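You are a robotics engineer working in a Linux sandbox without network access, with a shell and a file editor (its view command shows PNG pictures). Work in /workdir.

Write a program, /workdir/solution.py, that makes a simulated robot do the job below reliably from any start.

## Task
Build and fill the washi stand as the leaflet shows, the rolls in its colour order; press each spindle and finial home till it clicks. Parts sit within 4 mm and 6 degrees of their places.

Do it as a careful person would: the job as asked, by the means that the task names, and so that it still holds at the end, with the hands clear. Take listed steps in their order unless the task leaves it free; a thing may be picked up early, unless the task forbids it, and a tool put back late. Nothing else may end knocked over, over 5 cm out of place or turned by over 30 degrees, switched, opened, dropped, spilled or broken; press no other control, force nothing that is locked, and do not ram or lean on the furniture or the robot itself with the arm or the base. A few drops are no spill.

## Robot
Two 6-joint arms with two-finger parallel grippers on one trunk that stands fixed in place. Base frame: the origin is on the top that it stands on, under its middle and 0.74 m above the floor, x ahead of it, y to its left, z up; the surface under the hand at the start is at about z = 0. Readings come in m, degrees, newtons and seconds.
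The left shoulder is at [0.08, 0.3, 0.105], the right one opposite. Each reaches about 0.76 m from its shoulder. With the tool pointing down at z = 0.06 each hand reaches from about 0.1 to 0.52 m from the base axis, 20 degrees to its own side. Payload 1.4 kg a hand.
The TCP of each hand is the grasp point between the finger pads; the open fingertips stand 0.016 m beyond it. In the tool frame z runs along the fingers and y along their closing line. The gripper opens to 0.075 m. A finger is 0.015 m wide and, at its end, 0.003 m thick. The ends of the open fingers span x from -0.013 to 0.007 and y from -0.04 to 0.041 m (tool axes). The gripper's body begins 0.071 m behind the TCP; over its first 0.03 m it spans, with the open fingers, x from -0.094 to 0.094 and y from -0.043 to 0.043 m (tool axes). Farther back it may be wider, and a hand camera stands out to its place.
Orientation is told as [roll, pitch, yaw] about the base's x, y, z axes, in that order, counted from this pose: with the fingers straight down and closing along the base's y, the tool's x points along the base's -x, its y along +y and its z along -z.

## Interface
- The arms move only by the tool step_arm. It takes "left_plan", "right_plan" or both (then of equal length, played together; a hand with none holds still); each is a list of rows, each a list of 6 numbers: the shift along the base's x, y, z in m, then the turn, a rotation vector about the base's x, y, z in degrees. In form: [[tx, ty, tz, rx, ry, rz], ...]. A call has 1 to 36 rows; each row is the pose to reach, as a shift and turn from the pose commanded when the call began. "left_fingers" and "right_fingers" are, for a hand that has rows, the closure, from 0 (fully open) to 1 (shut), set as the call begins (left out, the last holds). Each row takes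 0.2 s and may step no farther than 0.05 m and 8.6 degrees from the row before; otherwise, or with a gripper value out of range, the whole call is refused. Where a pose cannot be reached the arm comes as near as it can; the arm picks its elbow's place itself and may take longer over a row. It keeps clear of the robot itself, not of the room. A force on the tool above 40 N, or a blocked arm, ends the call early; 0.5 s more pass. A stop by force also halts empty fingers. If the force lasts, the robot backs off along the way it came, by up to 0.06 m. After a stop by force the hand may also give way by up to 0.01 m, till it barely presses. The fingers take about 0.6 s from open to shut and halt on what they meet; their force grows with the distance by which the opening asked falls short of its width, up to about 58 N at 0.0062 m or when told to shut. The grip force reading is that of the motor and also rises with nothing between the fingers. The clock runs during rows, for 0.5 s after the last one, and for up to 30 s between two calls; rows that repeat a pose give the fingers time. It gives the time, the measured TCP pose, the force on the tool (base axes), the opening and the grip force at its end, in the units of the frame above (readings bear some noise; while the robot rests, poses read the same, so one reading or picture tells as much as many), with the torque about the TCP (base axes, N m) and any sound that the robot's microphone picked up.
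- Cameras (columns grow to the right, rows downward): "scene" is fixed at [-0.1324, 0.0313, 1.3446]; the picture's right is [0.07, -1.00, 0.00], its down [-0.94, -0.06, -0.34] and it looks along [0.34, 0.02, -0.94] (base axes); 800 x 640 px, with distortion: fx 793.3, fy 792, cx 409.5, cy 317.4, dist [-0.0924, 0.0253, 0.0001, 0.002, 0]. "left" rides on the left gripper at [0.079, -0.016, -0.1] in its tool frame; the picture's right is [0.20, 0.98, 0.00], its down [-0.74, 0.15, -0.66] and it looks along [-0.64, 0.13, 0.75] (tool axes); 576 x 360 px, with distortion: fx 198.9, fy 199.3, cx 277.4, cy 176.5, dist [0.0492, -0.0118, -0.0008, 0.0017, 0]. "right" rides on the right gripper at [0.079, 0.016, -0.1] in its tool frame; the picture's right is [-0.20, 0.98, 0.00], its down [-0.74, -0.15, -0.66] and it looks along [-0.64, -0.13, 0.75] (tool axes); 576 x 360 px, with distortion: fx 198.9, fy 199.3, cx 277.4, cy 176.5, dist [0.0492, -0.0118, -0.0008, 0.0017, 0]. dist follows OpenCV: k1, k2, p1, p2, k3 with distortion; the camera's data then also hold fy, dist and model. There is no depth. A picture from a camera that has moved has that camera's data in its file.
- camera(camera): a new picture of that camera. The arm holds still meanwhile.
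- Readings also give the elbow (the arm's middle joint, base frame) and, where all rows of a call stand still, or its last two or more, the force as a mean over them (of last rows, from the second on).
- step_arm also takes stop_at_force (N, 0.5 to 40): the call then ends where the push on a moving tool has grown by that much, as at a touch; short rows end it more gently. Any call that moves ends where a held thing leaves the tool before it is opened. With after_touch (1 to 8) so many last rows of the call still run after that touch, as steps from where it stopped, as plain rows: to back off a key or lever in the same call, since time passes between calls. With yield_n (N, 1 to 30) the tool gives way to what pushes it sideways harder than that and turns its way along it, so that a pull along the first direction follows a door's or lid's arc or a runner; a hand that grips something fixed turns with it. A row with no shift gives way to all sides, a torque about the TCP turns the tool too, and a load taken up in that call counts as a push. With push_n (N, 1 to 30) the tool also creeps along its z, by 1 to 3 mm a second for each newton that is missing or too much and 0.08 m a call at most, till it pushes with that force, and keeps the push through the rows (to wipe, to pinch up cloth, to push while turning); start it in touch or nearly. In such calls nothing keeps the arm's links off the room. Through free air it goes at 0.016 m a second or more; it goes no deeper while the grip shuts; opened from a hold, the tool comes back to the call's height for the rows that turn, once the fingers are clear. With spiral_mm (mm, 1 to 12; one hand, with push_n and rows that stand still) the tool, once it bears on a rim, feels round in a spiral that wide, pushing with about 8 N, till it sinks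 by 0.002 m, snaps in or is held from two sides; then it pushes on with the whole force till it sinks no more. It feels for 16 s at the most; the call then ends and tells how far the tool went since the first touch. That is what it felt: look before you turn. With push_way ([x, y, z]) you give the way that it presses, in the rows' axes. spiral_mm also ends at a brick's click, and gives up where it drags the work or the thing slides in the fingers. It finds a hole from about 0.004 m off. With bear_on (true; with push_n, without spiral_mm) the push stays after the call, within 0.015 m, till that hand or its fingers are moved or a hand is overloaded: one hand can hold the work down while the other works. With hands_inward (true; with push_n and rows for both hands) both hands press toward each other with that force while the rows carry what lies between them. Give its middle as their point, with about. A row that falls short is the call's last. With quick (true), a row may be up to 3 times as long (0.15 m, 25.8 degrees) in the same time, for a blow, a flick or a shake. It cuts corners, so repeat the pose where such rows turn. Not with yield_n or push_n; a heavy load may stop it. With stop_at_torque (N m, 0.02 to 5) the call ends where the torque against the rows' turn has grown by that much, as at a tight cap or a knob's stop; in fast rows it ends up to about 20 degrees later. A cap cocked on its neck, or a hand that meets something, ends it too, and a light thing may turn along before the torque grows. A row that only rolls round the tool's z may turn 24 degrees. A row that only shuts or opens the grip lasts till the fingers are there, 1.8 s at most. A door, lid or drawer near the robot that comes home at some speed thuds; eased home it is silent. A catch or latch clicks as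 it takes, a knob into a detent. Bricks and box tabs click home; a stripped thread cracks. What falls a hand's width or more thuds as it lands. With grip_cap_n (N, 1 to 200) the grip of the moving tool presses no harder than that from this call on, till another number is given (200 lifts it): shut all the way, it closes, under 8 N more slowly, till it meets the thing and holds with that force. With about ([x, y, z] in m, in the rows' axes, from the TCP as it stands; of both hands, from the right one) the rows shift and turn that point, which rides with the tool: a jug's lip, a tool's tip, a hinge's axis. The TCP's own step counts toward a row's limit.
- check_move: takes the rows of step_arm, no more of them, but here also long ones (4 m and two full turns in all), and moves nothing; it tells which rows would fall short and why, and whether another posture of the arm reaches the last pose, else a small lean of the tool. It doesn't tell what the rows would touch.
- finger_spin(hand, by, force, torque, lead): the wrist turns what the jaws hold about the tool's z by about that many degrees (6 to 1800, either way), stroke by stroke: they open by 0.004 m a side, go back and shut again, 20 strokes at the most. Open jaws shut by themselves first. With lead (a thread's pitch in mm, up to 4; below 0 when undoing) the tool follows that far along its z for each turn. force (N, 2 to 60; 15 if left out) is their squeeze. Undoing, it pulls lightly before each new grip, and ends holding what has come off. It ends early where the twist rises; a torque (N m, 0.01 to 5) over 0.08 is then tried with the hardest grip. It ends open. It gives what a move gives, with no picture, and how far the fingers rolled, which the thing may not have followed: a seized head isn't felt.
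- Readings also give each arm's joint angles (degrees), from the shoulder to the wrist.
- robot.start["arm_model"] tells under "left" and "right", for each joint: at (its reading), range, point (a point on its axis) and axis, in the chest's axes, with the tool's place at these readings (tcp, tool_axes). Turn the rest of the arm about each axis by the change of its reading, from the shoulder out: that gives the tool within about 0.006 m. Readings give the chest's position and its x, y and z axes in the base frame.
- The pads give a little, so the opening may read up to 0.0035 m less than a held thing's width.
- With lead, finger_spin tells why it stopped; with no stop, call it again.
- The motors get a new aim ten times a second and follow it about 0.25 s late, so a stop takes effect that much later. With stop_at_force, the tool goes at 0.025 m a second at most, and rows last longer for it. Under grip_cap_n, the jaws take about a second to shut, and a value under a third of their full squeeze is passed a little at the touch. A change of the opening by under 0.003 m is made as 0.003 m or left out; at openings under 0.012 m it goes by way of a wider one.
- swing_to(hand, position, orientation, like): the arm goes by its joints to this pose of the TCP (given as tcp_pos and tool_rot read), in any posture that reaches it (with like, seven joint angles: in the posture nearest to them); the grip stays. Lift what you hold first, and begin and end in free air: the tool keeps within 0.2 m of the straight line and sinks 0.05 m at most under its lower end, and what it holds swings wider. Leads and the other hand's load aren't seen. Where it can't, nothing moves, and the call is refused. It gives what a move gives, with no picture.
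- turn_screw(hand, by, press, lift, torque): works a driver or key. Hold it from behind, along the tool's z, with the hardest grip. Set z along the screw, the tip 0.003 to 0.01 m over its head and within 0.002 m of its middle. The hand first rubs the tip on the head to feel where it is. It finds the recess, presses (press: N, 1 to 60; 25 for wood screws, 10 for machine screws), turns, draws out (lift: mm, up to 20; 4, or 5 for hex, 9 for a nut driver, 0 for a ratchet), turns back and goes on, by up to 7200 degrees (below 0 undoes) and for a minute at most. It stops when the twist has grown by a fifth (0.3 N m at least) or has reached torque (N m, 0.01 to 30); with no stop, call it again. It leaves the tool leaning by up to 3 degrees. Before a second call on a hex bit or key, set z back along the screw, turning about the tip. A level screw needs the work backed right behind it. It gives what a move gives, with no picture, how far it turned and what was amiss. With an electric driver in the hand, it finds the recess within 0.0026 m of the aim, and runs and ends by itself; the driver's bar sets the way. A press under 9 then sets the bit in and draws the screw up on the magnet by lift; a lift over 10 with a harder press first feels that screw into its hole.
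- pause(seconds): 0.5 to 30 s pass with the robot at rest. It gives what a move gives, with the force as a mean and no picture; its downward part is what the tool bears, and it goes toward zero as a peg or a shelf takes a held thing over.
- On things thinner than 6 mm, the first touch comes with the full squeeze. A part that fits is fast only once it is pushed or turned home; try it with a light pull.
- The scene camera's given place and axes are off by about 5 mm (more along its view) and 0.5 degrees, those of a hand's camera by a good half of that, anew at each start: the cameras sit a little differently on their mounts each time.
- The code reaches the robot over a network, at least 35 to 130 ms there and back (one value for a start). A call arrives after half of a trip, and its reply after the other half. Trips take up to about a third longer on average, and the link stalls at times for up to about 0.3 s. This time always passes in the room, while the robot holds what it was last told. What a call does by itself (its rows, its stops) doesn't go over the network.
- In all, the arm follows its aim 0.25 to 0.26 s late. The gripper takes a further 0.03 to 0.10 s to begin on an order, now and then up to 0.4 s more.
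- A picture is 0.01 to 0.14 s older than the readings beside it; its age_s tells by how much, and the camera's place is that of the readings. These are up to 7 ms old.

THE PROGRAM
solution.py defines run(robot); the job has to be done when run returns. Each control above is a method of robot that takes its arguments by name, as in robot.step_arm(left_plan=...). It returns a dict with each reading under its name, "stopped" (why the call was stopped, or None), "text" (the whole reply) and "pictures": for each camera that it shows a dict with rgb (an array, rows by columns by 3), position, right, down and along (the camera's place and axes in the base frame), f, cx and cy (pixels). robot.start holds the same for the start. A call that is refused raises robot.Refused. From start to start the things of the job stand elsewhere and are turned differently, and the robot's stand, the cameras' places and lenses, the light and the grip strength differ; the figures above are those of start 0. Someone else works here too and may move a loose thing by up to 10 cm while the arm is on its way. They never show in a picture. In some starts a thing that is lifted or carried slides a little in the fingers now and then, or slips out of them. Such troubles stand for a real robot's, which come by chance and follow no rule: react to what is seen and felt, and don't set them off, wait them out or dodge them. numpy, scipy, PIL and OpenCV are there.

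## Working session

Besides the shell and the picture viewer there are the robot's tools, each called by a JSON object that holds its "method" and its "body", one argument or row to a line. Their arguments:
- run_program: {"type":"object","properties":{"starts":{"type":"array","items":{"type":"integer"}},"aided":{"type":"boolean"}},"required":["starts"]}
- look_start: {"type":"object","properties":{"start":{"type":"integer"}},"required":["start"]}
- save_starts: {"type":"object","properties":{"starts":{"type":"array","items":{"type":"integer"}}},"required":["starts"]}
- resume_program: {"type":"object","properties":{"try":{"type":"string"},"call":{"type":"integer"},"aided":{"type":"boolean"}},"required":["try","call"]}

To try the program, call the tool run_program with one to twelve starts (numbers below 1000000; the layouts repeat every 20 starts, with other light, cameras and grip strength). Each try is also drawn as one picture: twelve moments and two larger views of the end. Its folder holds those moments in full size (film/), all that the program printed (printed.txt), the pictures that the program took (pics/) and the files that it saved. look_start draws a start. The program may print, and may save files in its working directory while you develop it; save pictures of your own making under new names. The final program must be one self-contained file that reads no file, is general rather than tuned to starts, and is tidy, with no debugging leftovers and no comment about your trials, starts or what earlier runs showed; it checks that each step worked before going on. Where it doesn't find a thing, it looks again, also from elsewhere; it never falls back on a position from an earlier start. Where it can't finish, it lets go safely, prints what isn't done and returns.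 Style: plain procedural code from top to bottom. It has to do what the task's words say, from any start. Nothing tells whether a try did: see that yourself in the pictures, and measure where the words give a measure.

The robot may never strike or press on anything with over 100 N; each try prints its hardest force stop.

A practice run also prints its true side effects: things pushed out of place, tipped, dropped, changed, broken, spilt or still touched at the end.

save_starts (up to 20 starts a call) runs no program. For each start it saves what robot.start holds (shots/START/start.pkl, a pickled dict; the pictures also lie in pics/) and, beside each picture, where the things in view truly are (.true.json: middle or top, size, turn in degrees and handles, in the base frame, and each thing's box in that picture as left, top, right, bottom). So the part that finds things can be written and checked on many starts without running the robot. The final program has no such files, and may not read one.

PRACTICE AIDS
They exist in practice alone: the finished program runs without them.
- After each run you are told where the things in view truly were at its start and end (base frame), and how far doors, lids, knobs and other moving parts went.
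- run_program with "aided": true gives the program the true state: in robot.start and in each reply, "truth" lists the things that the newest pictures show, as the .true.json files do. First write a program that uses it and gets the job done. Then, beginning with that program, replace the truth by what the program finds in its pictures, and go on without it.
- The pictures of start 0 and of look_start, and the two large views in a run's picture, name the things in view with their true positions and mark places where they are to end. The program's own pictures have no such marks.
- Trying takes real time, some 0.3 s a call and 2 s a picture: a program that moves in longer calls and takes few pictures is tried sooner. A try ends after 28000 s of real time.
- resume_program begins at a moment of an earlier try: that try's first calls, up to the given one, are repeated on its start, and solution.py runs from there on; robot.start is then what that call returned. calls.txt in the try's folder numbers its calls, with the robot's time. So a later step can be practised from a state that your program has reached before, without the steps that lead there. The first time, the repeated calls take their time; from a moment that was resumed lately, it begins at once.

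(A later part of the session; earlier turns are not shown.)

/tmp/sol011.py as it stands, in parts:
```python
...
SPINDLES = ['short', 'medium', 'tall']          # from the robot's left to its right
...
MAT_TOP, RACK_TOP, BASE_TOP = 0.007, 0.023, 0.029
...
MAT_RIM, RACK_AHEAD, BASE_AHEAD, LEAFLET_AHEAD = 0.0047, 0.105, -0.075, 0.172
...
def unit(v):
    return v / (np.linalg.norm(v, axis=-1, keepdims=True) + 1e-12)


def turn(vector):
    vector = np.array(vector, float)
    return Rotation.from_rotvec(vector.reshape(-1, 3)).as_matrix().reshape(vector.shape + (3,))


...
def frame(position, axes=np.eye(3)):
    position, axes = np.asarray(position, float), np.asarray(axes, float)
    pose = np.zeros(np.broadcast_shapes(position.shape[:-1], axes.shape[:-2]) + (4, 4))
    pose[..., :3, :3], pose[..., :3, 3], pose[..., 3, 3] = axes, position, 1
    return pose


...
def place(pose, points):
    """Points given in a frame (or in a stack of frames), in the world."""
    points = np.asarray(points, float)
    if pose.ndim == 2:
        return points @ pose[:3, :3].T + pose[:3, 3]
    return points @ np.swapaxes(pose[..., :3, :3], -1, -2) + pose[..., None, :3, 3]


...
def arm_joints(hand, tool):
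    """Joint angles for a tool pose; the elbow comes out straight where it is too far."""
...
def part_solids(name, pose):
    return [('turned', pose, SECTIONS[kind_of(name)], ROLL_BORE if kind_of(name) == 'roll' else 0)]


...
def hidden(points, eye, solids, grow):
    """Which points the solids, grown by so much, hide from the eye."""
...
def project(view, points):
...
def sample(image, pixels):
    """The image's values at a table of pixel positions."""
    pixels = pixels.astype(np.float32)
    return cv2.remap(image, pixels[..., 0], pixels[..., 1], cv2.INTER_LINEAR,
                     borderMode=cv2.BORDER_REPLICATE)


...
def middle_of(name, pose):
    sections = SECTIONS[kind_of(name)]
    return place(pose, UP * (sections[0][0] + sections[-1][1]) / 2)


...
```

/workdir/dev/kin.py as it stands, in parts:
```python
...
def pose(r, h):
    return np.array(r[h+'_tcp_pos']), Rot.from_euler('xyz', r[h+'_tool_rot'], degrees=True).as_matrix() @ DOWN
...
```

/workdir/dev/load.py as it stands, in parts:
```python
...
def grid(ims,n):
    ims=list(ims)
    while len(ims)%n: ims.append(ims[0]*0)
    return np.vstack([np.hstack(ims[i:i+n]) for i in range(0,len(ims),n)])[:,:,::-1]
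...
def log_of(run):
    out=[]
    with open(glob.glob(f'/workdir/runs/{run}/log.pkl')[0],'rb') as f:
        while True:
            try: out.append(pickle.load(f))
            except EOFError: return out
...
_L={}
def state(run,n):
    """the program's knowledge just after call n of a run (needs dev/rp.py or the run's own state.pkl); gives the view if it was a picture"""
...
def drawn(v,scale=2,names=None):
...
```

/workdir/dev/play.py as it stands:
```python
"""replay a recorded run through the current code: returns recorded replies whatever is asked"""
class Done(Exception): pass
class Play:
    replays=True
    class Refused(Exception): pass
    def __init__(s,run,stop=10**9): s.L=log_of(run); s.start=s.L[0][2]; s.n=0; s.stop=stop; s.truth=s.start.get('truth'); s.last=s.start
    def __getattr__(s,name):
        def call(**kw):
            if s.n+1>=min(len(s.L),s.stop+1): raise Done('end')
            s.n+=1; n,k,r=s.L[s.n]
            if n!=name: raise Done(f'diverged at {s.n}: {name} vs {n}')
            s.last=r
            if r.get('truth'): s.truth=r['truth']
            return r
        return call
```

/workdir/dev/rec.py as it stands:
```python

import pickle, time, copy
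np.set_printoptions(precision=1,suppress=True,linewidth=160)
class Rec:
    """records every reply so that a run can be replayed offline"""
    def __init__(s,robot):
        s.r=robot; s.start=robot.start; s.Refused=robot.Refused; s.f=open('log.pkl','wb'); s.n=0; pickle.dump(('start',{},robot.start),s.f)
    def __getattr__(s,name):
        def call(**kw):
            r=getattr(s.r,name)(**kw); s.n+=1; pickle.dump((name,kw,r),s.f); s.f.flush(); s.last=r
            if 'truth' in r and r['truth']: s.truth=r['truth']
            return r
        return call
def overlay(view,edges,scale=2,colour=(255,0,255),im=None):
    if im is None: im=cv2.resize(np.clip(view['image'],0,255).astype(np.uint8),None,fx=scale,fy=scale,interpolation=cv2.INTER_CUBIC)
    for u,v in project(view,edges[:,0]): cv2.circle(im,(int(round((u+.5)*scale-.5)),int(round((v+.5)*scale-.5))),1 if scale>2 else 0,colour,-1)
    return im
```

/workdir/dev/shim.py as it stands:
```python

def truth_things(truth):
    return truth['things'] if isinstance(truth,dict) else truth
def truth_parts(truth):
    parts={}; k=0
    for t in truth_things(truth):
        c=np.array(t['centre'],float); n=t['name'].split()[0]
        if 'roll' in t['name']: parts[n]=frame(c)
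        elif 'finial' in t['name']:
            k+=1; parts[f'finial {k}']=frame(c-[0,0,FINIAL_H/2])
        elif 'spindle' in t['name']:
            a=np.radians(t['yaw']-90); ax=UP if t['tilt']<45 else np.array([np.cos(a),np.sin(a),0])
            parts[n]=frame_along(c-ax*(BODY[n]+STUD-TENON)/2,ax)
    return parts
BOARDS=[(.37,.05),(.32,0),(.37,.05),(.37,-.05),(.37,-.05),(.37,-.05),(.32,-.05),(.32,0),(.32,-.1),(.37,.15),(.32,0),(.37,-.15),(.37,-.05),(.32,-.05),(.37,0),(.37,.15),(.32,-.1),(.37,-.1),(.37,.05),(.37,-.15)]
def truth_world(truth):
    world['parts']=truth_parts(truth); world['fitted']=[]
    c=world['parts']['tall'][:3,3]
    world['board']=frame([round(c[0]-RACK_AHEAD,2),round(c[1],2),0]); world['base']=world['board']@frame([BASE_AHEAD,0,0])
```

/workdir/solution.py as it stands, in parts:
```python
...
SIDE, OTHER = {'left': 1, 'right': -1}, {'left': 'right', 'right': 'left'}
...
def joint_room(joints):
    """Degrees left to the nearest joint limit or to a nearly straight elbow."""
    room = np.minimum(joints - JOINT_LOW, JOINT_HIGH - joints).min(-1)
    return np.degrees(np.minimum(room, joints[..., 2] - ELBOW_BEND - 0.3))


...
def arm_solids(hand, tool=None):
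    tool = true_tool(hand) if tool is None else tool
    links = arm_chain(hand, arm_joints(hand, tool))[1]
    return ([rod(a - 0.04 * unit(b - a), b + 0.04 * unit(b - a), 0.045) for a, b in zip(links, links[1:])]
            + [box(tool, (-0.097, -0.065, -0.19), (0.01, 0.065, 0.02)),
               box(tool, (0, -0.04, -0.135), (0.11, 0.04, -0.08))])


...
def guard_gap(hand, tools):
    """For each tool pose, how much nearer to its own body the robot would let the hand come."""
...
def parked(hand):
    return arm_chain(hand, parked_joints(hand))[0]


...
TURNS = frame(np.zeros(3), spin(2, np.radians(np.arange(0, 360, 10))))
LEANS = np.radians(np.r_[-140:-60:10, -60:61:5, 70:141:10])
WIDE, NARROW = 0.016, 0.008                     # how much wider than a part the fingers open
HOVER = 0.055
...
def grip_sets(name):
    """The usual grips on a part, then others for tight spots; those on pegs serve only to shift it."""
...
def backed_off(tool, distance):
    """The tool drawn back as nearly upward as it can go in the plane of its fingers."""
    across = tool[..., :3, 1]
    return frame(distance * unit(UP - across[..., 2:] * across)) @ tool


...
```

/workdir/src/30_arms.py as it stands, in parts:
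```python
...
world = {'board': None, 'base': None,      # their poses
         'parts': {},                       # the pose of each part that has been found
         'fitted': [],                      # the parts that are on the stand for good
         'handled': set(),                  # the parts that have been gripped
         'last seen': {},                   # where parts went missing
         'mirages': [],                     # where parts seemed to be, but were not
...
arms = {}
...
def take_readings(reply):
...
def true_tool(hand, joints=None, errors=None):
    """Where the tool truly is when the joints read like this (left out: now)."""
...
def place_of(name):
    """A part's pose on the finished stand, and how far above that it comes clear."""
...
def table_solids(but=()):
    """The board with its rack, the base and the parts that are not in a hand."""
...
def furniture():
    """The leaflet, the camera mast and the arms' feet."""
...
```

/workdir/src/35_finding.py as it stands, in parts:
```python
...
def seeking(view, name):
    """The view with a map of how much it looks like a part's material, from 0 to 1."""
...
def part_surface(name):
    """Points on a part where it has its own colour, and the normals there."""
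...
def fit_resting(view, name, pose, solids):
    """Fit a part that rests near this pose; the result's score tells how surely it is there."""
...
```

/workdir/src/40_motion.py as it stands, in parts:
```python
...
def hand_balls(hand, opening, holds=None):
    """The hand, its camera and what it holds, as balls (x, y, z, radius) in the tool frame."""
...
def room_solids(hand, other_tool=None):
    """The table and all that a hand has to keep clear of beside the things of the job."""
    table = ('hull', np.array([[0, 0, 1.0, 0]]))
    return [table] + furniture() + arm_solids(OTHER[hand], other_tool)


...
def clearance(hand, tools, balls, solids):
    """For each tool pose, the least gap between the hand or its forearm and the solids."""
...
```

{"method": "run_program", "body": {
  "starts": [16,19,2,3,4,5,8,9]
}}

```text
start 16: the program ran to its end; ended at 906 s after 571 calls; force stops 0; side effects: none; picture: runs/013_start16/film.png
truly, at the start (base frame, m): pink washi roll middle [0.364, -0.186, 0.015], turned -105.0 degrees; red washi roll middle [0.145, -0.042, 0.012], turned 133.0 degrees; orange washi roll middle [0.113, -0.19, 0.008], turned -66.0 degrees; yellow washi roll middle [0.152, 0.115, 0.013], turned 69.0 degrees; green washi roll middle [0.451, -0.294, 0.015], turned -77.0 degrees; teal washi roll middle [0.334, -0.028, 0.015], turned -26.0 degrees; blue washi roll middle [0.374, 0.257, 0.011], turned -58.0 degrees; purple washi roll middle [0.214, -0.424, 0.015], turned -78.0 degrees; black washi roll middle [0.036, -0.175, 0.008], turned -8.0 degrees; white washi roll middle [0.334, 0.107, 0.015], turned -163.0 degrees; short beech spindle middle [0.464, -0.062, 0.02], turned 180.0 degrees; walnut finial middle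 [0.448, 0.253, 0.015], turned -73.0 degrees; medium beech spindle middle [0.394, 0.089, 0.02], turned 171.0 degrees; walnut finial middle [0.292, -0.489, 0.012], turned -148.0 degrees; tall beech spindle middle [0.425, -0.1, 0.06], turned 90.0 degrees; walnut finial middle [0.357, 0.04, 0.019], turned 11.0 degrees
truly, at the end (base frame, m): pink washi roll middle [0.246, -0.023, 0.037], turned -111.0 degrees; red washi roll middle [0.246, -0.023, 0.052], turned -67.0 degrees; orange washi roll middle [0.247, -0.1, 0.037], turned 71.0 degrees; yellow washi roll middle [0.246, -0.1, 0.052], turned 108.0 degrees; green washi roll middle [0.244, -0.101, 0.067], turned 110.0 degrees; teal washi roll middle [0.245, -0.179, 0.037], turned -67.0 degrees; blue washi roll middle [0.247, -0.178, 0.052], turned -58.0 degrees; purple washi roll middle [0.245, -0.178, 0.067], turned 39.0 degrees; black washi roll middle [0.036, -0.175, 0.008], turned -8.0 degrees; white washi roll middle [0.334, 0.107, 0.015], turned -163.0 degrees; short beech spindle middle [0.245, -0.022, 0.044], turned 99.0 degrees; walnut finial middle [0.448, 0.253, 0.015], turned -73.0 degrees; medium beech spindle middle [0.245, -0.1, 0.051], turned -121.0 degrees; walnut finial middle [0.292, -0.489, 0.012], turned -148.0 degrees; tall beech spindle middle [0.245, -0.178, 0.066], turned 69.0 degrees; walnut finial middle [0.357, 0.04, 0.019], turned 11.0 degrees
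[103] short: it is nowhere to be seen
[193] short: it is nowhere to be seen
[326] medium: it is not where it was
[562] black: no grip on it is within reach
[564] black: no grip on it is within reach
[566] black: no grip on it is within reach
[568] black: no grip on it is within reach
[570] black: no grip on it is within reach
[570] Stopped: black could not be put in its place. Not done: black, white, finial 1, finial 2, finial 3

start 19: the program ran to its end; ended at 1491 s after 782 calls; force stops 0; side effects: none; picture: runs/013_start19/film.png
truly, at the start (base frame, m): pink washi roll middle [0.431, -0.209, 0.015], turned -141.0 degrees; red washi roll middle [0.343, 0.076, 0.015], turned -38.0 degrees; orange washi roll middle [0.311, -0.387, 0.015], turned 78.0 degrees; yellow washi roll middle [0.348, 0.195, 0.013], turned -175.0 degrees; green washi roll middle [0.46, -0.359, 0.015], turned -97.0 degrees; teal washi roll middle [0.411, -0.056, 0.015], turned -68.0 degrees; blue washi roll middle [0.279, 0.196, 0.013], turned 118.0 degrees; purple washi roll middle [0.419, -0.511, 0.011], turned -135.0 degrees; black washi roll middle [0.179, -0.321, 0.008], turned 135.0 degrees; white washi roll middle [0.468, 0.056, 0.015], turned -122.0 degrees; short beech spindle middle [0.52, -0.08, 0.02], turned 140.0 degrees; walnut finial middle [0.217, 0.135, 0.019], turned 84.0 degrees; medium beech spindle middle [0.493, -0.274, 0.02], turned -131.0 degrees; tall beech spindle middle [0.475, -0.15, 0.06], turned 90.0 degrees; walnut finial middle [0.427, -0.119, 0.019], turned 153.0 degrees; tape project board middle [0.37, -0.15, 0.012], turned -90.0 degrees
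truly, at the end (base frame, m): pink washi roll middle [0.295, -0.072, 0.037], turned -89.0 degrees; red washi roll middle [0.295, -0.073, 0.052], turned 173.0 degrees; orange washi roll middle [0.294, -0.15, 0.037], turned 138.0 degrees; yellow washi roll middle [0.295, -0.149, 0.052], turned -145.0 degrees; green washi roll middle [0.295, -0.15, 0.067], turned -66.0 degrees; teal washi roll middle [0.294, -0.229, 0.037], turned -149.0 degrees; blue washi roll middle [0.294, -0.229, 0.052], turned 2.0 degrees; purple washi roll middle [0.295, -0.227, 0.067], turned 38.0 degrees; black washi roll middle [0.296, -0.228, 0.082], turned -35.0 degrees; white washi roll middle [0.294, -0.229, 0.097], turned -153.0 degrees; short beech spindle middle [0.295, -0.072, 0.044], turned 130.0 degrees; walnut finial middle [0.217, 0.135, 0.019], turned 84.0 degrees; medium beech spindle middle [0.295, -0.15, 0.051], turned 132.0 degrees; walnut finial middle [0.226, -0.504, 0.015], turned 11.0 degrees; tall beech spindle middle [0.295, -0.228, 0.066], turned 70.0 degrees; walnut finial middle [0.381, -0.098, 0.019], turned 151.0 degrees
[409] white: it is not seen in its place
[481] white: it could not be made out from close by
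[495] white: it could not be made out from close by
[561] white: it could not be made out from close by
[647] white: it could not be made out from close by
[781] white: it could not be made out from close by
[781] Stopped: white could not be put in its place. Not done: white, finial 1, finial 2, finial 3

start 2: the program ran to its end; ended at 935 s after 591 calls; force stops 1, the hardest at 42 N; side effects: none; picture: runs/013_start2/film.png
truly, at the start (base frame, m): pink washi roll middle [0.35, -0.13, 0.015], turned 164.0 degrees; red washi roll middle [0.385, 0.409, 0.011], turned 169.0 degrees; orange washi roll middle [0.107, -0.15, 0.008], turned -76.0 degrees; yellow washi roll middle [0.536, 0.347, 0.013], turned 56.0 degrees; green washi roll middle [0.418, -0.036, 0.015], turned -112.0 degrees; teal washi roll middle [0.496, 0.27, 0.015], turned 28.0 degrees; blue washi roll middle [0.236, 0.319, 0.015], turned -127.0 degrees; purple washi roll middle [0.35, -0.289, 0.015], turned -16.0 degrees; black washi roll middle [0.198, -0.237, 0.012], turned 68.0 degrees; white washi roll middle [0.35, 0.23, 0.015], turned -75.0 degrees; short beech spindle middle [0.375, 0.166, 0.02], turned 179.0 degrees; walnut finial middle [0.341, 0.331, 0.019], turned 63.0 degrees; medium beech spindle middle [0.423, -0.141, 0.02], turned -168.0 degrees; walnut finial middle [0.198, -0.037, 0.016], turned 154.0 degrees; tall beech spindle middle [0.475, 0.05, 0.06], turned 90.0 degrees; walnut finial middle [0.492, -0.076, 0.019], turned 84.0 degrees
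truly, at the end (base frame, m): pink washi roll middle [0.296, 0.129, 0.037], turned 51.0 degrees; red washi roll middle [0.295, 0.128, 0.052], turned 48.0 degrees; yellow washi roll middle [0.296, 0.049, 0.052], turned 15.0 degrees; green washi roll middle [0.296, 0.051, 0.067], turned -83.0 degrees; teal washi roll middle [0.295, -0.027, 0.037], turned -32.0 degrees; blue washi roll middle [0.295, -0.028, 0.052], turned 161.0 degrees; purple washi roll middle [0.295, -0.029, 0.067], turned -58.0 degrees; black washi roll middle [0.295, -0.028, 0.082], turned -124.0 degrees; white washi roll middle [0.294, -0.028, 0.097], turned 10.0 degrees; walnut finial middle [0.295, -0.028, 0.12], turned 130.0 degrees; walnut finial middle [0.295, 0.05, 0.09], turned 111.0 degrees; tall beech spindle middle [0.295, -0.028, 0.066], turned 123.0 degrees; walnut finial middle [0.295, 0.128, 0.075], turned 150.0 degrees; marble base middle [0.295, 0.05, 0.018], turned -90.0 degrees; folded red t-shirt middle [0.2, -0.687, 0.035], turned -89.0 degrees; folded green t-shirt middle [0.208, -0.686, 0.014], turned -91.0 degrees
[59] medium: the left arm was stopped: stopped in row 19 (left hand): the force on the tool passed its limit at 42 N (the readings are from after the stop); the commanded pose is now the measured one
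[65] medium: it is not where it was
[590] The stand is built and filled.

start 3: the program ran to its end; ended at 825 s after 520 calls; force stops 0; side effects: none; picture: runs/013_start3/film.png
truly, at the start (base frame, m): pink washi roll middle [0.36, -0.212, 0.015], turned 174.0 degrees; red washi roll middle [0.195, 0.14, 0.012], turned -90.0 degrees; orange washi roll middle [0.202, -0.142, 0.013], turned 82.0 degrees; yellow washi roll middle [0.256, 0.305, 0.012], turned -42.0 degrees; green washi roll middle [0.49, -0.192, 0.015], turned 144.0 degrees; teal washi roll middle [0.419, 0.108, 0.015], turned -91.0 degrees; blue washi roll middle [0.374, 0.285, 0.015], turned 17.0 degrees; purple washi roll middle [0.213, -0.363, 0.015], turned -32.0 degrees; black washi roll middle [0.383, -0.303, 0.015], turned -130.0 degrees; white washi roll middle [0.35, 0.13, 0.015], turned -75.0 degrees; short beech spindle middle [0.368, -0.152, 0.02], turned 177.0 degrees; walnut finial middle [0.26, 0.116, 0.019], turned -173.0 degrees; medium beech spindle middle [0.392, 0.055, 0.02], turned -168.0 degrees; walnut finial middle [0.268, -0.466, 0.012], turned 34.0 degrees; tall beech spindle middle [0.475, -0.05, 0.06], turned 90.0 degrees; walnut finial middle [0.486, -0.267, 0.019], turned 92.0 degrees
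truly, at the end (base frame, m): pink washi roll middle [0.294, 0.027, 0.037], turned 69.0 degrees; red washi roll middle [0.294, 0.027, 0.052], turned -40.0 degrees; orange washi roll middle [0.297, -0.05, 0.037], turned -86.0 degrees; yellow washi roll middle [0.296, -0.049, 0.052], turned -23.0 degrees; green washi roll middle [0.297, -0.049, 0.067], turned -173.0 degrees; teal washi roll middle [0.296, -0.127, 0.037], turned 2.0 degrees; blue washi roll middle [0.295, -0.127, 0.052], turned -13.0 degrees; purple washi roll middle [0.296, -0.128, 0.067], turned 159.0 degrees; black washi roll middle [0.294, -0.128, 0.082], turned 140.0 degrees; white washi roll middle [0.296, -0.128, 0.097], turned -84.0 degrees; short beech spindle middle [0.295, 0.028, 0.044], turned 171.0 degrees; walnut finial middle [0.295, 0.028, 0.075], turned 179.0 degrees; walnut finial middle [0.295, -0.128, 0.12], turned -18.0 degrees; walnut finial middle [0.295, -0.05, 0.09], turned 142.0 degrees; marble base middle [0.295, -0.05, 0.018], turned -90.0 degrees; tape project board middle [0.37, -0.05, 0.012], turned -90.0 degrees
[176] pink: it is not where it was
[334] purple: it slipped from the fingers
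[519] The stand is built and filled.

start 4: the program ran to its end; ended at 749 s after 498 calls; force stops 0; side effects: none; picture: runs/013_start4/film.png
truly, at the start (base frame, m): pink washi roll middle [0.35, -0.23, 0.015], turned 164.0 degrees; red washi roll middle [0.268, 0.117, 0.015], turned 174.0 degrees; orange washi roll middle [0.369, -0.33, 0.015], turned -85.0 degrees; yellow washi roll middle [0.266, 0.249, 0.015], turned 47.0 degrees; green washi roll middle [0.494, -0.199, 0.015], turned 68.0 degrees; teal washi roll middle [0.355, 0.165, 0.015], turned 129.0 degrees; blue washi roll middle [0.202, 0.175, 0.013], turned 9.0 degrees; purple washi roll middle [0.381, -0.409, 0.011], turned 20.0 degrees; black washi roll middle [0.305, -0.326, 0.015], turned -161.0 degrees; white washi roll middle [0.403, -0.005, 0.015], turned -135.0 degrees; short beech spindle middle [0.41, -0.258, 0.02], turned 125.0 degrees; walnut finial middle [0.511, 0.301, 0.016], turned -154.0 degrees; medium beech spindle middle [0.465, 0.078, 0.02], turned -129.0 degrees; tall beech spindle middle [0.475, -0.05, 0.06], turned 90.0 degrees; walnut finial middle [0.392, -0.112, 0.019], turned 78.0 degrees; tape project board middle [0.37, -0.05, 0.012], turned -90.0 degrees
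truly, at the end (base frame, m): pink washi roll middle [0.294, 0.027, 0.037], turned 51.0 degrees; red washi roll middle [0.296, 0.028, 0.052], turned 164.0 degrees; orange washi roll middle [0.295, -0.048, 0.037], turned -24.0 degrees; yellow washi roll middle [0.294, -0.049, 0.052], turned 8.0 degrees; green washi roll middle [0.295, -0.05, 0.067], turned 109.0 degrees; teal washi roll middle [0.296, -0.127, 0.037], turned -126.0 degrees; blue washi roll middle [0.295, -0.127, 0.052], turned -52.0 degrees; purple washi roll middle [0.296, -0.128, 0.067], turned 152.0 degrees; black washi roll middle [0.296, -0.127, 0.082], turned -111.0 degrees; white washi roll middle [0.294, -0.128, 0.097], turned 96.0 degrees; walnut finial middle [0.295, -0.05, 0.09], turned -142.0 degrees; walnut finial middle [0.295, -0.128, 0.12], turned -3.0 degrees; tall beech spindle middle [0.295, -0.128, 0.066], turned 69.0 degrees; walnut finial middle [0.295, 0.028, 0.075], turned -54.0 degrees; marble base middle [0.295, -0.05, 0.018], turned -90.0 degrees; tape project board middle [0.37, -0.05, 0.012], turned -90.0 degrees
[497] The stand is built and filled.

start 5: the program ran to its end; ended at 807 s after 546 calls; force stops 0; side effects: none; picture: runs/013_start5/film.png
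truly, at the start (base frame, m): pink washi roll middle [0.355, -0.213, 0.015], turned 29.0 degrees; red washi roll middle [0.409, 0.238, 0.015], turned 1.0 degrees; orange washi roll middle [0.229, -0.317, 0.015], turned -12.0 degrees; yellow washi roll middle [0.244, 0.182, 0.015], turned -1.0 degrees; green washi roll middle [0.388, -0.12, 0.015], turned -124.0 degrees; teal washi roll middle [0.496, 0.146, 0.015], turned -63.0 degrees; blue washi roll middle [0.201, -0.071, 0.013], turned -12.0 degrees; purple washi roll middle [0.271, -0.408, 0.011], turned -85.0 degrees; black washi roll middle [0.306, -0.3, 0.015], turned -178.0 degrees; white washi roll middle [0.35, 0.13, 0.015], turned -75.0 degrees; short beech spindle middle [0.379, 0.002, 0.02], turned 0.0 degrees; walnut finial middle [0.233, 0.304, 0.015], turned -134.0 degrees; medium beech spindle middle [0.428, 0.054, 0.02], turned 152.0 degrees; walnut finial middle [0.428, -0.339, 0.019], turned 165.0 degrees; tall beech spindle middle [0.475, -0.05, 0.06], turned 90.0 degrees; walnut finial middle [0.395, -0.05, 0.019], turned 90.0 degrees
truly, at the end (base frame, m): pink washi roll middle [0.295, 0.029, 0.037], turned -79.0 degrees; red washi roll middle [0.295, 0.03, 0.052], turned -30.0 degrees; orange washi roll middle [0.294, -0.051, 0.037], turned 47.0 degrees; yellow washi roll middle [0.294, -0.051, 0.052], turned -21.0 degrees; green washi roll middle [0.295, -0.05, 0.067], turned 115.0 degrees; teal washi roll middle [0.295, -0.126, 0.037], turned -116.0 degrees; blue washi roll middle [0.294, -0.127, 0.052], turned -75.0 degrees; purple washi roll middle [0.296, -0.128, 0.067], turned 45.0 degrees; black washi roll middle [0.296, -0.128, 0.082], turned -149.0 degrees; white washi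 roll middle [0.294, -0.127, 0.097], turned 26.0 degrees; short beech spindle middle [0.295, 0.028, 0.044], turned -142.0 degrees; walnut finial middle [0.295, 0.028, 0.075], turned 6.0 degrees; walnut finial middle [0.295, -0.128, 0.12], turned -20.0 degrees; walnut finial middle [0.295, -0.05, 0.09], turned -40.0 degrees; marble base middle [0.295, -0.05, 0.018], turned -90.0 degrees; tape project board middle [0.37, -0.05, 0.012], turned -90.0 degrees
[545] The stand is built and filled.

start 8: the program ran to its end; ended at 808 s after 528 calls; force stops 0; side effects: none; picture: runs/013_start8/film.png
truly, at the start (base frame, m): pink washi roll middle [0.416, -0.317, 0.015], turned -119.0 degrees; red washi roll middle [0.152, -0.008, 0.013], turned 38.0 degrees; orange washi roll middle [0.107, -0.159, 0.008], turned -149.0 degrees; yellow washi roll middle [0.255, 0.149, 0.015], turned 6.0 degrees; green washi roll middle [0.366, -0.169, 0.015], turned -47.0 degrees; teal washi roll middle [0.426, 0.105, 0.015], turned 55.0 degrees; blue washi roll middle [0.319, 0.252, 0.012], turned -48.0 degrees; purple washi roll middle [0.358, -0.491, 0.008], turned -104.0 degrees; black washi roll middle [0.38, -0.392, 0.015], turned 122.0 degrees; white washi roll middle [0.3, 0.08, 0.015], turned -75.0 degrees; short beech spindle middle [0.349, -0.039, 0.02], turned -135.0 degrees; walnut finial middle [0.149, 0.203, 0.016], turned -153.0 degrees; medium beech spindle middle [0.385, -0.022, 0.02], turned -175.0 degrees; walnut finial middle [0.155, -0.393, 0.018], turned 147.0 degrees; tall beech spindle middle [0.425, -0.1, 0.06], turned 90.0 degrees; walnut finial middle [0.438, 0.023, 0.019], turned -128.0 degrees
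truly, at the end (base frame, m): pink washi roll middle [0.245, -0.023, 0.037], turned 89.0 degrees; red washi roll middle [0.245, -0.023, 0.052], turned -13.0 degrees; orange washi roll middle [0.246, -0.1, 0.037], turned -28.0 degrees; yellow washi roll middle [0.245, -0.101, 0.052], turned -14.0 degrees; green washi roll middle [0.244, -0.101, 0.067], turned 145.0 degrees; teal washi roll middle [0.245, -0.179, 0.037], turned 16.0 degrees; blue washi roll middle [0.246, -0.178, 0.052], turned -39.0 degrees; purple washi roll middle [0.246, -0.177, 0.067], turned -65.0 degrees; black washi roll middle [0.244, -0.178, 0.082], turned -71.0 degrees; white washi roll middle [0.244, -0.179, 0.097], turned -126.0 degrees; walnut finial middle [0.245, -0.1, 0.09], turned 47.0 degrees; walnut finial middle [0.246, -0.022, 0.075], turned -49.0 degrees; walnut finial middle [0.245, -0.178, 0.12], turned -169.0 degrees; marble base middle [0.245, -0.1, 0.018], turned -90.0 degrees; tape project board middle [0.32, -0.1, 0.012], turned -90.0 degrees
[527] The stand is built and filled.

start 9: the program ran to its end; ended at 826 s after 549 calls; force stops 0; side effects: none; picture: runs/013_start9/film.png
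truly, at the start (base frame, m): pink washi roll middle [0.384, 0.089, 0.015], turned 77.0 degrees; red washi roll middle [0.218, 0.226, 0.015], turned -4.0 degrees; orange washi roll middle [0.422, -0.256, 0.008], turned 159.0 degrees; yellow washi roll middle [0.376, 0.501, 0.012], turned -178.0 degrees; green washi roll middle [0.402, 0.181, 0.015], turned -32.0 degrees; teal washi roll middle [0.501, 0.292, 0.015], turned 46.0 degrees; blue washi roll middle [0.215, 0.142, 0.015], turned -87.0 degrees; purple washi roll middle [0.123, -0.088, 0.008], turned 72.0 degrees; black washi roll middle [0.084, 0.091, 0.008], turned 45.0 degrees; white washi roll middle [0.386, 0.361, 0.015], turned 177.0 degrees; short beech spindle middle [0.434, 0.25, 0.02], turned 106.0 degrees; walnut finial middle [0.459, 0.393, 0.019], turned -79.0 degrees; medium beech spindle middle [0.374, 0.0, 0.02], turned 173.0 degrees; walnut finial middle [0.276, -0.159, 0.019], turned 176.0 degrees; tall beech spindle middle [0.475, 0.15, 0.06], turned 90.0 degrees; walnut finial middle [0.369, 0.269, 0.019], turned -179.0 degrees
truly, at the end (base frame, m): pink washi roll middle [0.296, 0.229, 0.037], turned 106.0 degrees; red washi roll middle [0.296, 0.229, 0.052], turned 86.0 degrees; orange washi roll middle [0.295, 0.149, 0.037], turned 86.0 degrees; yellow washi roll middle [0.295, 0.151, 0.052], turned 110.0 degrees; green washi roll middle [0.296, 0.151, 0.067], turned 170.0 degrees; teal washi roll middle [0.296, 0.074, 0.037], turned 139.0 degrees; blue washi roll middle [0.296, 0.074, 0.052], turned -105.0 degrees; purple washi roll middle [0.296, 0.074, 0.067], turned -107.0 degrees; black washi roll middle [0.297, 0.073, 0.082], turned -116.0 degrees; white washi roll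 middle [0.297, 0.072, 0.097], turned -101.0 degrees; walnut finial middle [0.296, 0.15, 0.09], turned -130.0 degrees; walnut finial middle [0.296, 0.072, 0.12], turned -37.0 degrees; walnut finial middle [0.295, 0.228, 0.075], turned -124.0 degrees; folded red t-shirt middle [0.2, -0.587, 0.035], turned -89.0 degrees; folded green t-shirt middle [0.208, -0.586, 0.014], turned -91.0 degrees; marble base middle [0.296, 0.15, 0.018], turned -90.0 degrees
[548] The stand is built and filled.
```

```bash
cd /workdir; export OMP_NUM_THREADS=1 OPENBLAS_NUM_THREADS=1; (python3 dev/rp.py runs/013_start2/solution.py 013_start2 70 &  python3 dev/rp.py runs/013_start19/solution.py 013_start19 420; wait); grep -E "^\[(4[5-9]|5[0-9]|6[0-6])\]" runs/013_start2/trace.txt | cut -c1-170; echo; grep -E "^\[(39[0-9]|40[0-9]|41[0-2])\]" runs/013_start19/trace.txt | cut -c1-150
```

```text
end
end
[47]    look l 541/0.90 0.1d 0.4mm stand 287/0.90 
[47]    in place short True 116 m0.74 [ 0.3  0.1 -0.2] c0.97
[47] DONE short t 19
[50]    look r 602/0.82 4.7d 14.8mm stand 287/0.90 
[52]    look r 669/0.80 0.2d 6.6mm stand 287/0.90 
[54]    look r 681/0.84 0.3d 4.7mm stand 287/0.90 
[56]    look r 408/0.76 0.5d 5.7mm stand 76/0.98 
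[56]    spot right  ['green', 'pink', 'medium', 'finial 1'] missing []
[56]  plan medium 0.93 left at [ 424.4 -129.5   19.9] ax [-0.03, 1.0, -0.0] lean -45 w25 o41 
[58]   STOP None stopped in row 19 (left hand): the force on the tool passed its limit at 42 N (the readings are from after the stop); the commanded pose is now the measu
[59] !! medium: the left arm was stopped: stopped in row 19 (left hand): the force on the tool passed its limit at 42 N (the readings are from after the stop); the comman
[62]    look r 403/0.79 0.5d 2.0mm stand 76/0.97 
[62]    spot right  ['green', 'pink', 'medium', 'finial 1'] missing []
[62]  plan medium 0.53 left at [ 424.6 -129.4   19.9] ax [-0.03, 1.0, -0.0] lean -45 w25 o41 
[65]    look l 204/0.75 0.7d 4.9mm stand 0/0.00 
[65]    refit -0 m0.06 c0.17 [-3.  -3.4  0.2]
[65]    spot left  ['pink', 'green', 'finial 1'] missing ['medium']
[65]    spot left odd [] missing ['medium']
[65] !! medium: it is not where it was

[393]   gripped white 0.0424 off [-0.4 -0.3  0.7]
[395]    look r 318/0.67 0.2d 2.0mm stand 0/0.00 
[395]    hold 105 m0.85/0.85 s0.76 shift 1.8
[397]    look r 679/0.70 0.1d 0.2mm stand 294/0.70 
[397]    hold 106 m0.83/0.82 s0.75 shift 0.2
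[399]   sink 11 short -0.5 off [-0.3 -0.8 10.5] F [1.1 0.8 1.1]
[400]   sink 1 short 0.5 off [-0.2 -1.1  1.5] F [ 1.2 -0.4  1. ]
[403]    look r 665/0.70 0.1d 0.1mm stand 287/0.66 
[403]    in place white False 117 m0.89 [-0.5 -0.8 -0.8] c0.00
[405]    look r 784/0.79 0.2d 0.9mm stand 416/0.73 
[405]    in place white False 108 m0.82 [-1.  -0.4 -0.7] c0.09
[407]    look r 624/0.71 0.2d 1.2mm stand 260/0.66 
[407]    in place white False 96 m0.78 [-1.3 -0.1 -0.6] c0.17
[409]    look r 754/0.64 0.2d 0.6mm stand 268/0.69 
[409]    in place white False 88 m0.73 [-1.  -0.6 -0.6] c0.05
[409] !! white: it is not seen in its place
[411]    look r 787/0.75 0.2d 0.9mm stand 425/0.69 
[411]    in place white False 106 m0.81 [-0.9 -0.5 -0.7] c0.09
```

```bash
cd /workdir; export OMP_NUM_THREADS=1 OPENBLAS_NUM_THREADS=1; cat > /tmp/a.py <<'E'
exec(open('dev/load.py').read())
ims=[]
for n in (403,405):
    v=state('013_start19',n); raw=log_of('013_start19')[n][2]['pictures']['right']['rgb'] if 0 else v['image']
    ims.append(np.clip(raw,0,255).astype(np.uint8))
    P=place_of('white')[0]; pts,nor=part_surface('white'); pts=place(P,pts); eye=v['camera'][:3,3]
    f=(nor@P[:3,:3].T*unit(eye-pts)).sum(1)>0.3; pts=pts[f]; pts=pts[~hidden(pts,eye,part_solids('white',P)+table_solids(but=['white']),-0.0003)&~hidden(pts,eye,v['blockers'],0.002)]
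    print(np.percentile(sample(v['colours'],project(v,pts[None]))[0],[10,50,90],axis=0).round(2).tolist(), np.median(sample(v['image'],project(v,pts[None]))[0],0), world['grey'])
cv2.imwrite('/tmp/c.png',grid(ims,2))
L=log_of('013_start2'); 
for k in (57,58): print(L[k][0],[ (a,len(b)) for a,b in L[k][1].items() if 'plan' in a]); print(' | '.join(l for l in L[k][2]['text'].split('\n') if 'chest' not in l))
E
python3 /tmp/a.py
```

```text
[[0.03, -0.19, 0.55, 0.06], [0.08, -0.14, 0.73, 0.07], [0.13, -0.04, 1.28, 0.08]] [72.61 59.86 45.5 ] {'scene': array([1.11, 1.01, 0.88], dtype=float32), 'right': array([1.11, 1.02, 0.87], dtype=float32), 'left': array([1.11, 1.02, 0.88], dtype=float32)}
[[0.01, -0.15, 0.54, 0.06], [0.06, -0.12, 0.99, 0.06], [0.09, -0.03, 1.31, 0.08]] [83.41 72.65 57.59] {'scene': array([1.11, 1.01, 0.88], dtype=float32), 'right': array([1.12, 1.02, 0.87], dtype=float32), 'left': array([1.11, 1.02, 0.88], dtype=float32)}
step_arm [('right_plan', 8)]
t: 101.2 | left_tcp_pos: [0.2051, 0.3666, 0.1575] | left_tool_rot: [0.6, -18.9, 25.7] | left_wrist_force: [0.8, -0.2, 0.5] | left_ft_torque: [0.02, 0.01, 0.01] | left_width: 0.0342 | left_grasp_force: 0.0 | left_joint angles: [-24.0, -31.8, 0.0, 119.5, 73.4, 91.1, 1.6] | left_elbow: [-0.0489, 0.252, 0.329] | right_tcp_pos: [0.2318, -0.3331, 0.1565] | right_tool_rot: [2.1, -21.6, -6.4] | right_wrist_force: [1.1, -0.4, 1.1] | right_ft_torque: [-0.04, 0.0, -0.02] | right_width: 0.0749 | right_grasp_force: 0.0 | right_joint angles: [-13.7, -30.7, 0.0, 119.7, 69.9, 85.2, -6.8] | right_elbow: [-0.0519, -0.273, 0.3319] | right joints allow a turn about the tool's z of: [140.0, -120.0]
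step_arm [('left_plan', 19)]
t: 105.6 | left_tcp_pos: [0.4617, 0.0236, 0.0989] | left_tool_rot: [6.9, -27.1, -74.7] | left_wrist_force: [2.8, -0.1, -2.4] | left_ft_torque: [0.03, 0.07, -0.04] | left_width: 0.0413 | left_grasp_force: 0.2 | left_joint angles: [33.5, 32.9, 0.0, 69.5, 52.3, 78.0, -36.9] | left_elbow: [0.1961, 0.21, 0.3271] | right_tcp_pos: [0.2315, -0.3336, 0.1563] | right_tool_rot: [2.1, -21.5, -6.4] | right_wrist_force: [0.7, 0.6, -0.7] | right_ft_torque: [-0.06, -0.01, -0.01] | right_width: 0.0749 | right_grasp_force: 0.0 | right_joint angles: [-13.8, -30.7, 0.0, 119.7, 69.9, 85.3, -6.9] | right_elbow: [-0.0519, -0.273, 0.3319] | left joints allow a turn about the tool's z of: [80.0, -160.0] | stops so far: 1, the hardest at 42 N | stopped in row 19 (left hand): the force on the tool passed its limit at 42 N (the readings are from after the stop); the commanded pose is now the measured one
```

View /tmp/c.png

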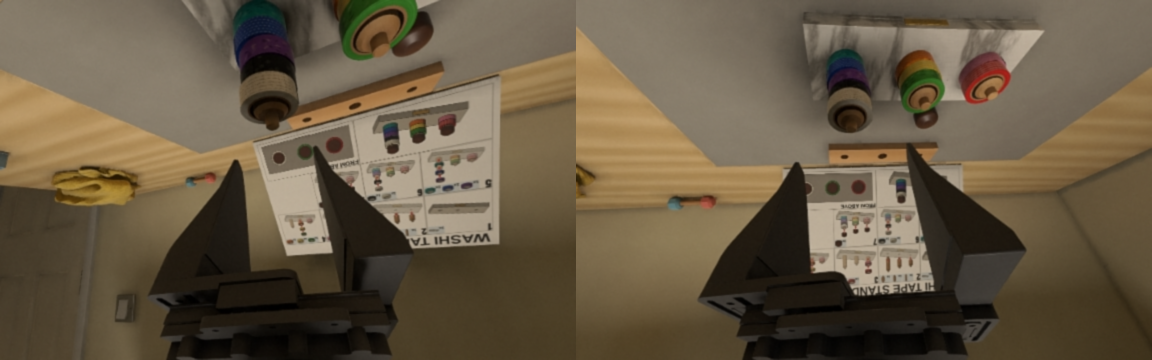

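```bash
cd /workdir; export OMP_NUM_THREADS=1 OPENBLAS_NUM_THREADS=1; cat > /tmp/a.py <<'E'
exec(open('dev/load.py').read())
L=log_of('013_start2'); state('013_start2',57); h='left'
print({n:(middle_of(n,P)*1000).round().tolist() for n,P in world['parts'].items() if n in SPINDLES})
o=arms[h]['read']; rows=np.array(L[58][1]['left_plan'])
P=np.array([frame(o[:3,3]+r[:3],turn(np.radians(r[3:]))@o[:3,:3]) for r in rows])
T=true_tool(h,arm_joints(h,P)); B=hand_balls(h,0.0413)
tall=part_solids('tall',world['parts']['tall'])
for k,t in enumerate(T): print(k+1,(t[:3,3]*1000).round(),np.degrees(arm_joints(h,t)).round(),'tall',(clearance(h,t[None],B,tall)*1000).round(),'leaflet',(clearance(h,t[None],B,furniture()[4:5])*1000).round(),'all',(clearance(h,t[None],B,table_solids()+room_solids(h))*1000).round())
for k in (58,59): take_readings(L[k][2]); t=true_tool(h); print((t[:3,3]*1000).round(),np.degrees(arm_joints(h,t)).round(),(clearance(h,t[None],B,tall)*1000).round(),(clearance(h,t[None],B,furniture()[4:5])*1000).round(), L[k][2].get('heard'))
E
python3 /tmp/a.py; ls runs/013_start2/film | head -20; grep -n "" runs/013_start2/calls.txt | sed -n '56,62p'
```

```text
{'tall': [468.0, 119.0, 36.0], 'short': [304.0, 142.0, 43.0], 'medium': [424.0, -129.0, 20.0]}
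1 [241. 375. 162.] [ 23. -24. 115.  70.  -1.   1.] tall [297.] leaflet [319.] all [76.]
2 [268. 366. 164.] [ 19. -20. 112.  68.  -3.   3.] tall [275.] leaflet [301.] all [85.]
3 [294. 354. 166.] [ 15. -16. 109.  66.  -5.   5.] tall [251.] leaflet [284.] all [96.]
4 [320. 338. 166.] [ 11. -12. 107.  63.  -7.   8.] tall [227.] leaflet [266.] all [108.]
5 [345. 320. 166.] [  7.  -9. 104.  61.  -8.  10.] tall [201.] leaflet [242.] all [114.]
6 [367. 299. 164.] [  4.  -5. 101.  59. -10.  12.] tall [177.] leaflet [219.] all [114.]
7 [389. 274. 161.] [ -0.  -1.  98.  57. -12.  14.] tall [152.] leaflet [196.] all [111.]
8 [409. 246. 157.] [ -4.   3.  96.  55. -14.  16.] tall [127.] leaflet [174.] all [107.]
9 [426. 215. 153.] [ -8.   7.  93.  53. -16.  18.] tall [106.] leaflet [155.] all [102.]
10 [439. 183. 147.] [-12.  11.  90.  51. -17.  21.] tall [87.] leaflet [139.] all [87.]
11 [450. 147. 140.] [-16.  15.  88.  49. -19.  23.] tall [70.] leaflet [124.] all [70.]
12 [457. 112. 132.] [-20.  18.  85.  47. -21.  25.] tall [63.] leaflet [113.] all [63.]
13 [460.  73. 123.] [-24.  22.  82.  45. -23.  27.] tall [55.] leaflet [105.] all [55.]
14 [460.  36. 114.] [-27.  26.  80.  43. -24.  29.] tall [60.] leaflet [100.] all [60.]
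15 [456.  -0. 104.] [-31.  30.  77.  41. -26.  31.] tall [80.] leaflet [98.] all [61.]
16 [448. -37.  93.] [-35.  33.  75.  39. -28.  33.] tall [68.] leaflet [99.] all [48.]
17 [438. -72.  82.] [-38.  37.  72.  38. -29.  35.] tall [58.] leaflet [103.] all [38.]
18 [ 424. -107.   71.] [-42.  40.  70.  36. -31.  37.] tall [62.] leaflet [111.] all [26.]
19 [ 424. -107.   71.] [-42.  40.  70.  36. -31.  37.] tall [62.] leaflet [111.] all [26.]
[466.  37. 101.] [-32.  33.  69.  53. -12.  36.] [52.] [89.] None
[472.  36. 112.] [-31.  32.  69.  52. -13.  36.] [63.] [88.] None
00_0s.png
01_40s.png
02_84s.png
03_123s.png
04_177s.png
05_239s.png
06_296s.png
07_411s.png
08_561s.png
09_692s.png
10_809s.png
11_935s.png
56:56 95.8 s camera
57:57 101.2 s step_arm
58:58 105.6 s step_arm
59:59 106.9 s step_arm
60:60 110.8 s step_arm
61:61 113.2 s step_arm
62:62 113.3 s camera
```

```bash
cd /workdir; export OMP_NUM_THREADS=1 OPENBLAS_NUM_THREADS=1; grep -E "spot" runs/013_start2/trace.txt | head -8 | cut -c1-150; cat > /tmp/a.py <<'E'
exec(open('dev/load.py').read())
L=log_of('013_start2'); state('013_start2',57); S=_L['013_start2'][1]; last=None
for n in sorted(S):
    P=S[n][1]['parts'].get('tall'); c=None if P is None else (middle_of('tall',P)*1000).round().tolist()
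    if c!=last: print(n,c); last=c
v=state('013_start2',0)
for P in [S[57][1]['parts']['tall'],world['board'] @ frame([RACK_AHEAD, 0, RACK_TOP])]:
    r=fit_resting(seeking(v,'tall'),'tall',P,table_solids()); print({k:round(float(r[k]),2) for k in ('score','merit','colour','count')})
u,w=project(v,world['board'][:3,3]+[0.1,0,0]).astype(int)
cv2.imwrite('/tmp/c.png',cv2.resize(np.clip(v['image'],0,255).astype(np.uint8)[w-50:w+50,u-100:u+100,::-1],None,fx=4,fy=4,interpolation=cv2.INTER_CUBIC))
E
python3 /tmp/a.py; cat dev/t3.py
```

```text
[0]    spot scene  12 missing ['red', 'yellow', 'teal', 'finial 3']
[3]    spot scene  ['teal', 'yellow', 'red', 'finial 3'] missing []
[11]    spot left  ['white', 'short', 'tall'] missing []
[56]    spot right  ['green', 'pink', 'medium', 'finial 1'] missing []
[62]    spot right  ['green', 'pink', 'medium', 'finial 1'] missing []
[65]    spot left  ['pink', 'green', 'finial 1'] missing ['medium']
[65]    spot left odd [] missing ['medium']
[67]    spot scene  ['medium'] missing []
1 [484.0, 61.0, 60.0]
12 [468.0, 119.0, 36.0]
{'score': 0.0, 'merit': 0.36, 'colour': 0.97, 'count': 61.0}
{'score': 27.66, 'merit': 0.67, 'colour': 0.96, 'count': 78.0}
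exec(open('/workdir/dev/load.py').read())
for s in map(int,sys.argv[1:]):
    st=start_of(s); T=json.load(open(f'/workdir/shots/{s}/pics/000_scene.true.json')); arms.clear(); take_readings(st); truth_world(T)
    B,true=world['board'],world['parts']; world.pop('scene camera',None); world['parts']={}; t=time.time()
    v=scene_view(st['pictures']['scene']); M=B@inverse(world['board'])
    spot_parts(v,PARTS,np.array([0.35,0,0]),0.9)
    out=[]
    for n in PARTS:
        if n in world['parts']:
            P=M@world['parts'][n]; c=middle_of(n,P)
            d=min([np.linalg.norm(middle_of(k,true[k])-c) for k in true if k==n or kind_of(k)=='finial'==kind_of(n)],default=9)
            if d>0.008: out.append(f"{n} WRONG {c} {d*1000:.0f} true {middle_of(n,true[n]) if n in true else None}")
            elif n in SPINDLES[:2]: r=fit_resting(seeking(v,n),n,world['parts'][n],table_solids([n])); out.append(f"{n[0]} {r['merit']:.2f}/{r['colour']:.2f} {np.degrees(np.arctan2(P[1,2],P[0,2])):.0f}")
        elif n in true and n in SPINDLES: out.append(f"{n} missed {middle_of(n,true[n])}")
    print(s,len(world['parts']),'of',len(true),'; '.join(out),f'{time.time()-t:.0f}s',flush=True)
```

View /tmp/c.png

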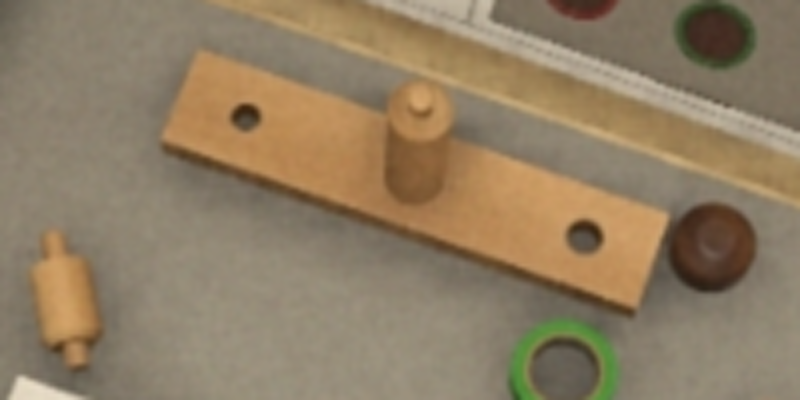

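```bash
cd /workdir; export OMP_NUM_THREADS=1 OPENBLAS_NUM_THREADS=1; python3 dev/rp.py runs/013_start16/solution.py 013_start16 600; grep -E "spot|!!|plan" runs/013_start16/trace.txt | grep -v "\[\] missing \['short'\]" | head -24 | cut -c1-140; cat > /tmp/a.py <<'E'
exec(open('dev/load.py').read())
v=state('013_start16',562); name='black'; pose=world['parts'][name]; print(pose[:3,3]*1000)
cv2.imwrite('/tmp/c.png',drawn(v,1)[:,:,::-1])
for hand in SIDE:
  for grips in grip_sets(name)[:1]:
    tools=(pose @ TURNS @ grips['poses'][:, None]).reshape(-1,4,4)
    jr=np.minimum(joint_room(arm_joints(hand,tools)),joint_room(arm_joints(hand,backed_off(tools,HOVER)))); gg=np.minimum(guard_gap(hand,tools),guard_gap(hand,backed_off(tools,HOVER)))*1000
    B=hand_balls(hand,grips['width']+NARROW); cl=clearance(hand,tools,B,furniture()+arm_solids(OTHER[hand],parked(OTHER[hand])))*1000
    ok=(jr>2)&(tools[:,2,2]<-0.45)
    for k in np.where(ok)[0][np.argsort(-np.minimum(gg,cl)[ok])[:5]]: print(hand,'lean',np.degrees(LEANS[k//36]).round(),'turn',k%36,'room',jr[k].round(),'guard',gg[k].round(),'clear',cl[k].round(),np.degrees(arm_joints(hand,tools[k])).round())
E
python3 /tmp/a.py
```

```text
None
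[0]    spot scene  13 missing ['short', 'green', 'black']
[3]    spot scene  ['green'] missing ['short', 'black']
[11]    spot right  [] missing ['short', 'black']
[20]    spot left  [] missing ['short', 'black']
[22]    spot left  [] missing ['short', 'black']
[24]    spot left  ['black'] missing ['short']
[26]    spot left  ['short'] missing []
[29]    spot right  ['tall'] missing ['short', 'teal']
[29]    spot right odd [] missing ['short', 'teal']
[103] !! short: it is nowhere to be seen
[116]    spot left  ['short'] missing []
[119]    spot right  ['tall'] missing ['short', 'teal']
[119]    spot right odd [] missing ['short', 'teal']
[193] !! short: it is nowhere to be seen
[206]    spot left  ['short'] missing []
[209]    spot right  ['tall', 'medium', 'short'] missing ['teal']
[211]    spot right  ['tall', 'teal', 'pink'] missing ['short']
[211]  plan tall 1.04 right at [ 430.8 -106.2   60. ] ax [-0.0, 0.0, 1.0] lean 25 w25 o41 
[259]    spot right  ['medium', 'short'] missing ['teal']
[259]  plan short 0.43 right at [472.  -68.1  19.9] ax [-0.04, 1.0, 0.0] lean 130 w10 o18 RELAY
[271]    spot right  ['white'] missing ['yellow']
[279]    spot left  ['yellow', 'short', 'white', 'medium'] missing []
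[279]  plan short 0.85 left at [261.8 176.   19.9] ax [0.49, 0.87, -0.0] lean 55 w25 o41 
[324]    spot left  ['white', 'teal', 'medium', 'finial 1'] missing []
[  41.04 -181.82    7.63]
left lean 30.0 turn 29 room 46.0 guard 1.0 clear -1.0 [-95.  32.  90.  31.  12. -22.]
left lean 35.0 turn 29 room 52.0 guard -3.0 clear -4.0 [-96.  28.  97.  22.  14. -22.]
left lean 20.0 turn 28 room 30.0 guard -5.0 clear 1.0 [-93.  39.  75.  46.   4. -12.]
left lean 25.0 turn 28 room 40.0 guard -0.0 clear -6.0 [-93.  35.  84.  37.   6. -12.]
left lean 25.0 turn 29 room 38.0 guard -6.0 clear 4.0 [-94.  36.  82.  39.  10. -22.]
right lean -20.0 turn 10 room 10.0 guard -1.0 clear 4.0 [100.   3. 134.  64.  -0.  -0.]
right lean -25.0 turn 9 room 8.0 guard -4.0 clear 4.0 [ 95.   8. 131.  66.   2.   4.]
right lean -30.0 turn 9 room 6.0 guard -3.0 clear -5.0 [ 94.  13. 128.  69.   2.   4.]
right lean -20.0 turn 11 room 10.0 guard -5.0 clear -3.0 [104.   2. 134.  64.  -2.  -6.]
right lean -20.0 turn 9 room 10.0 guard -5.0 clear 7.0 [ 95.   2. 134.  64.   2.   5.]
```

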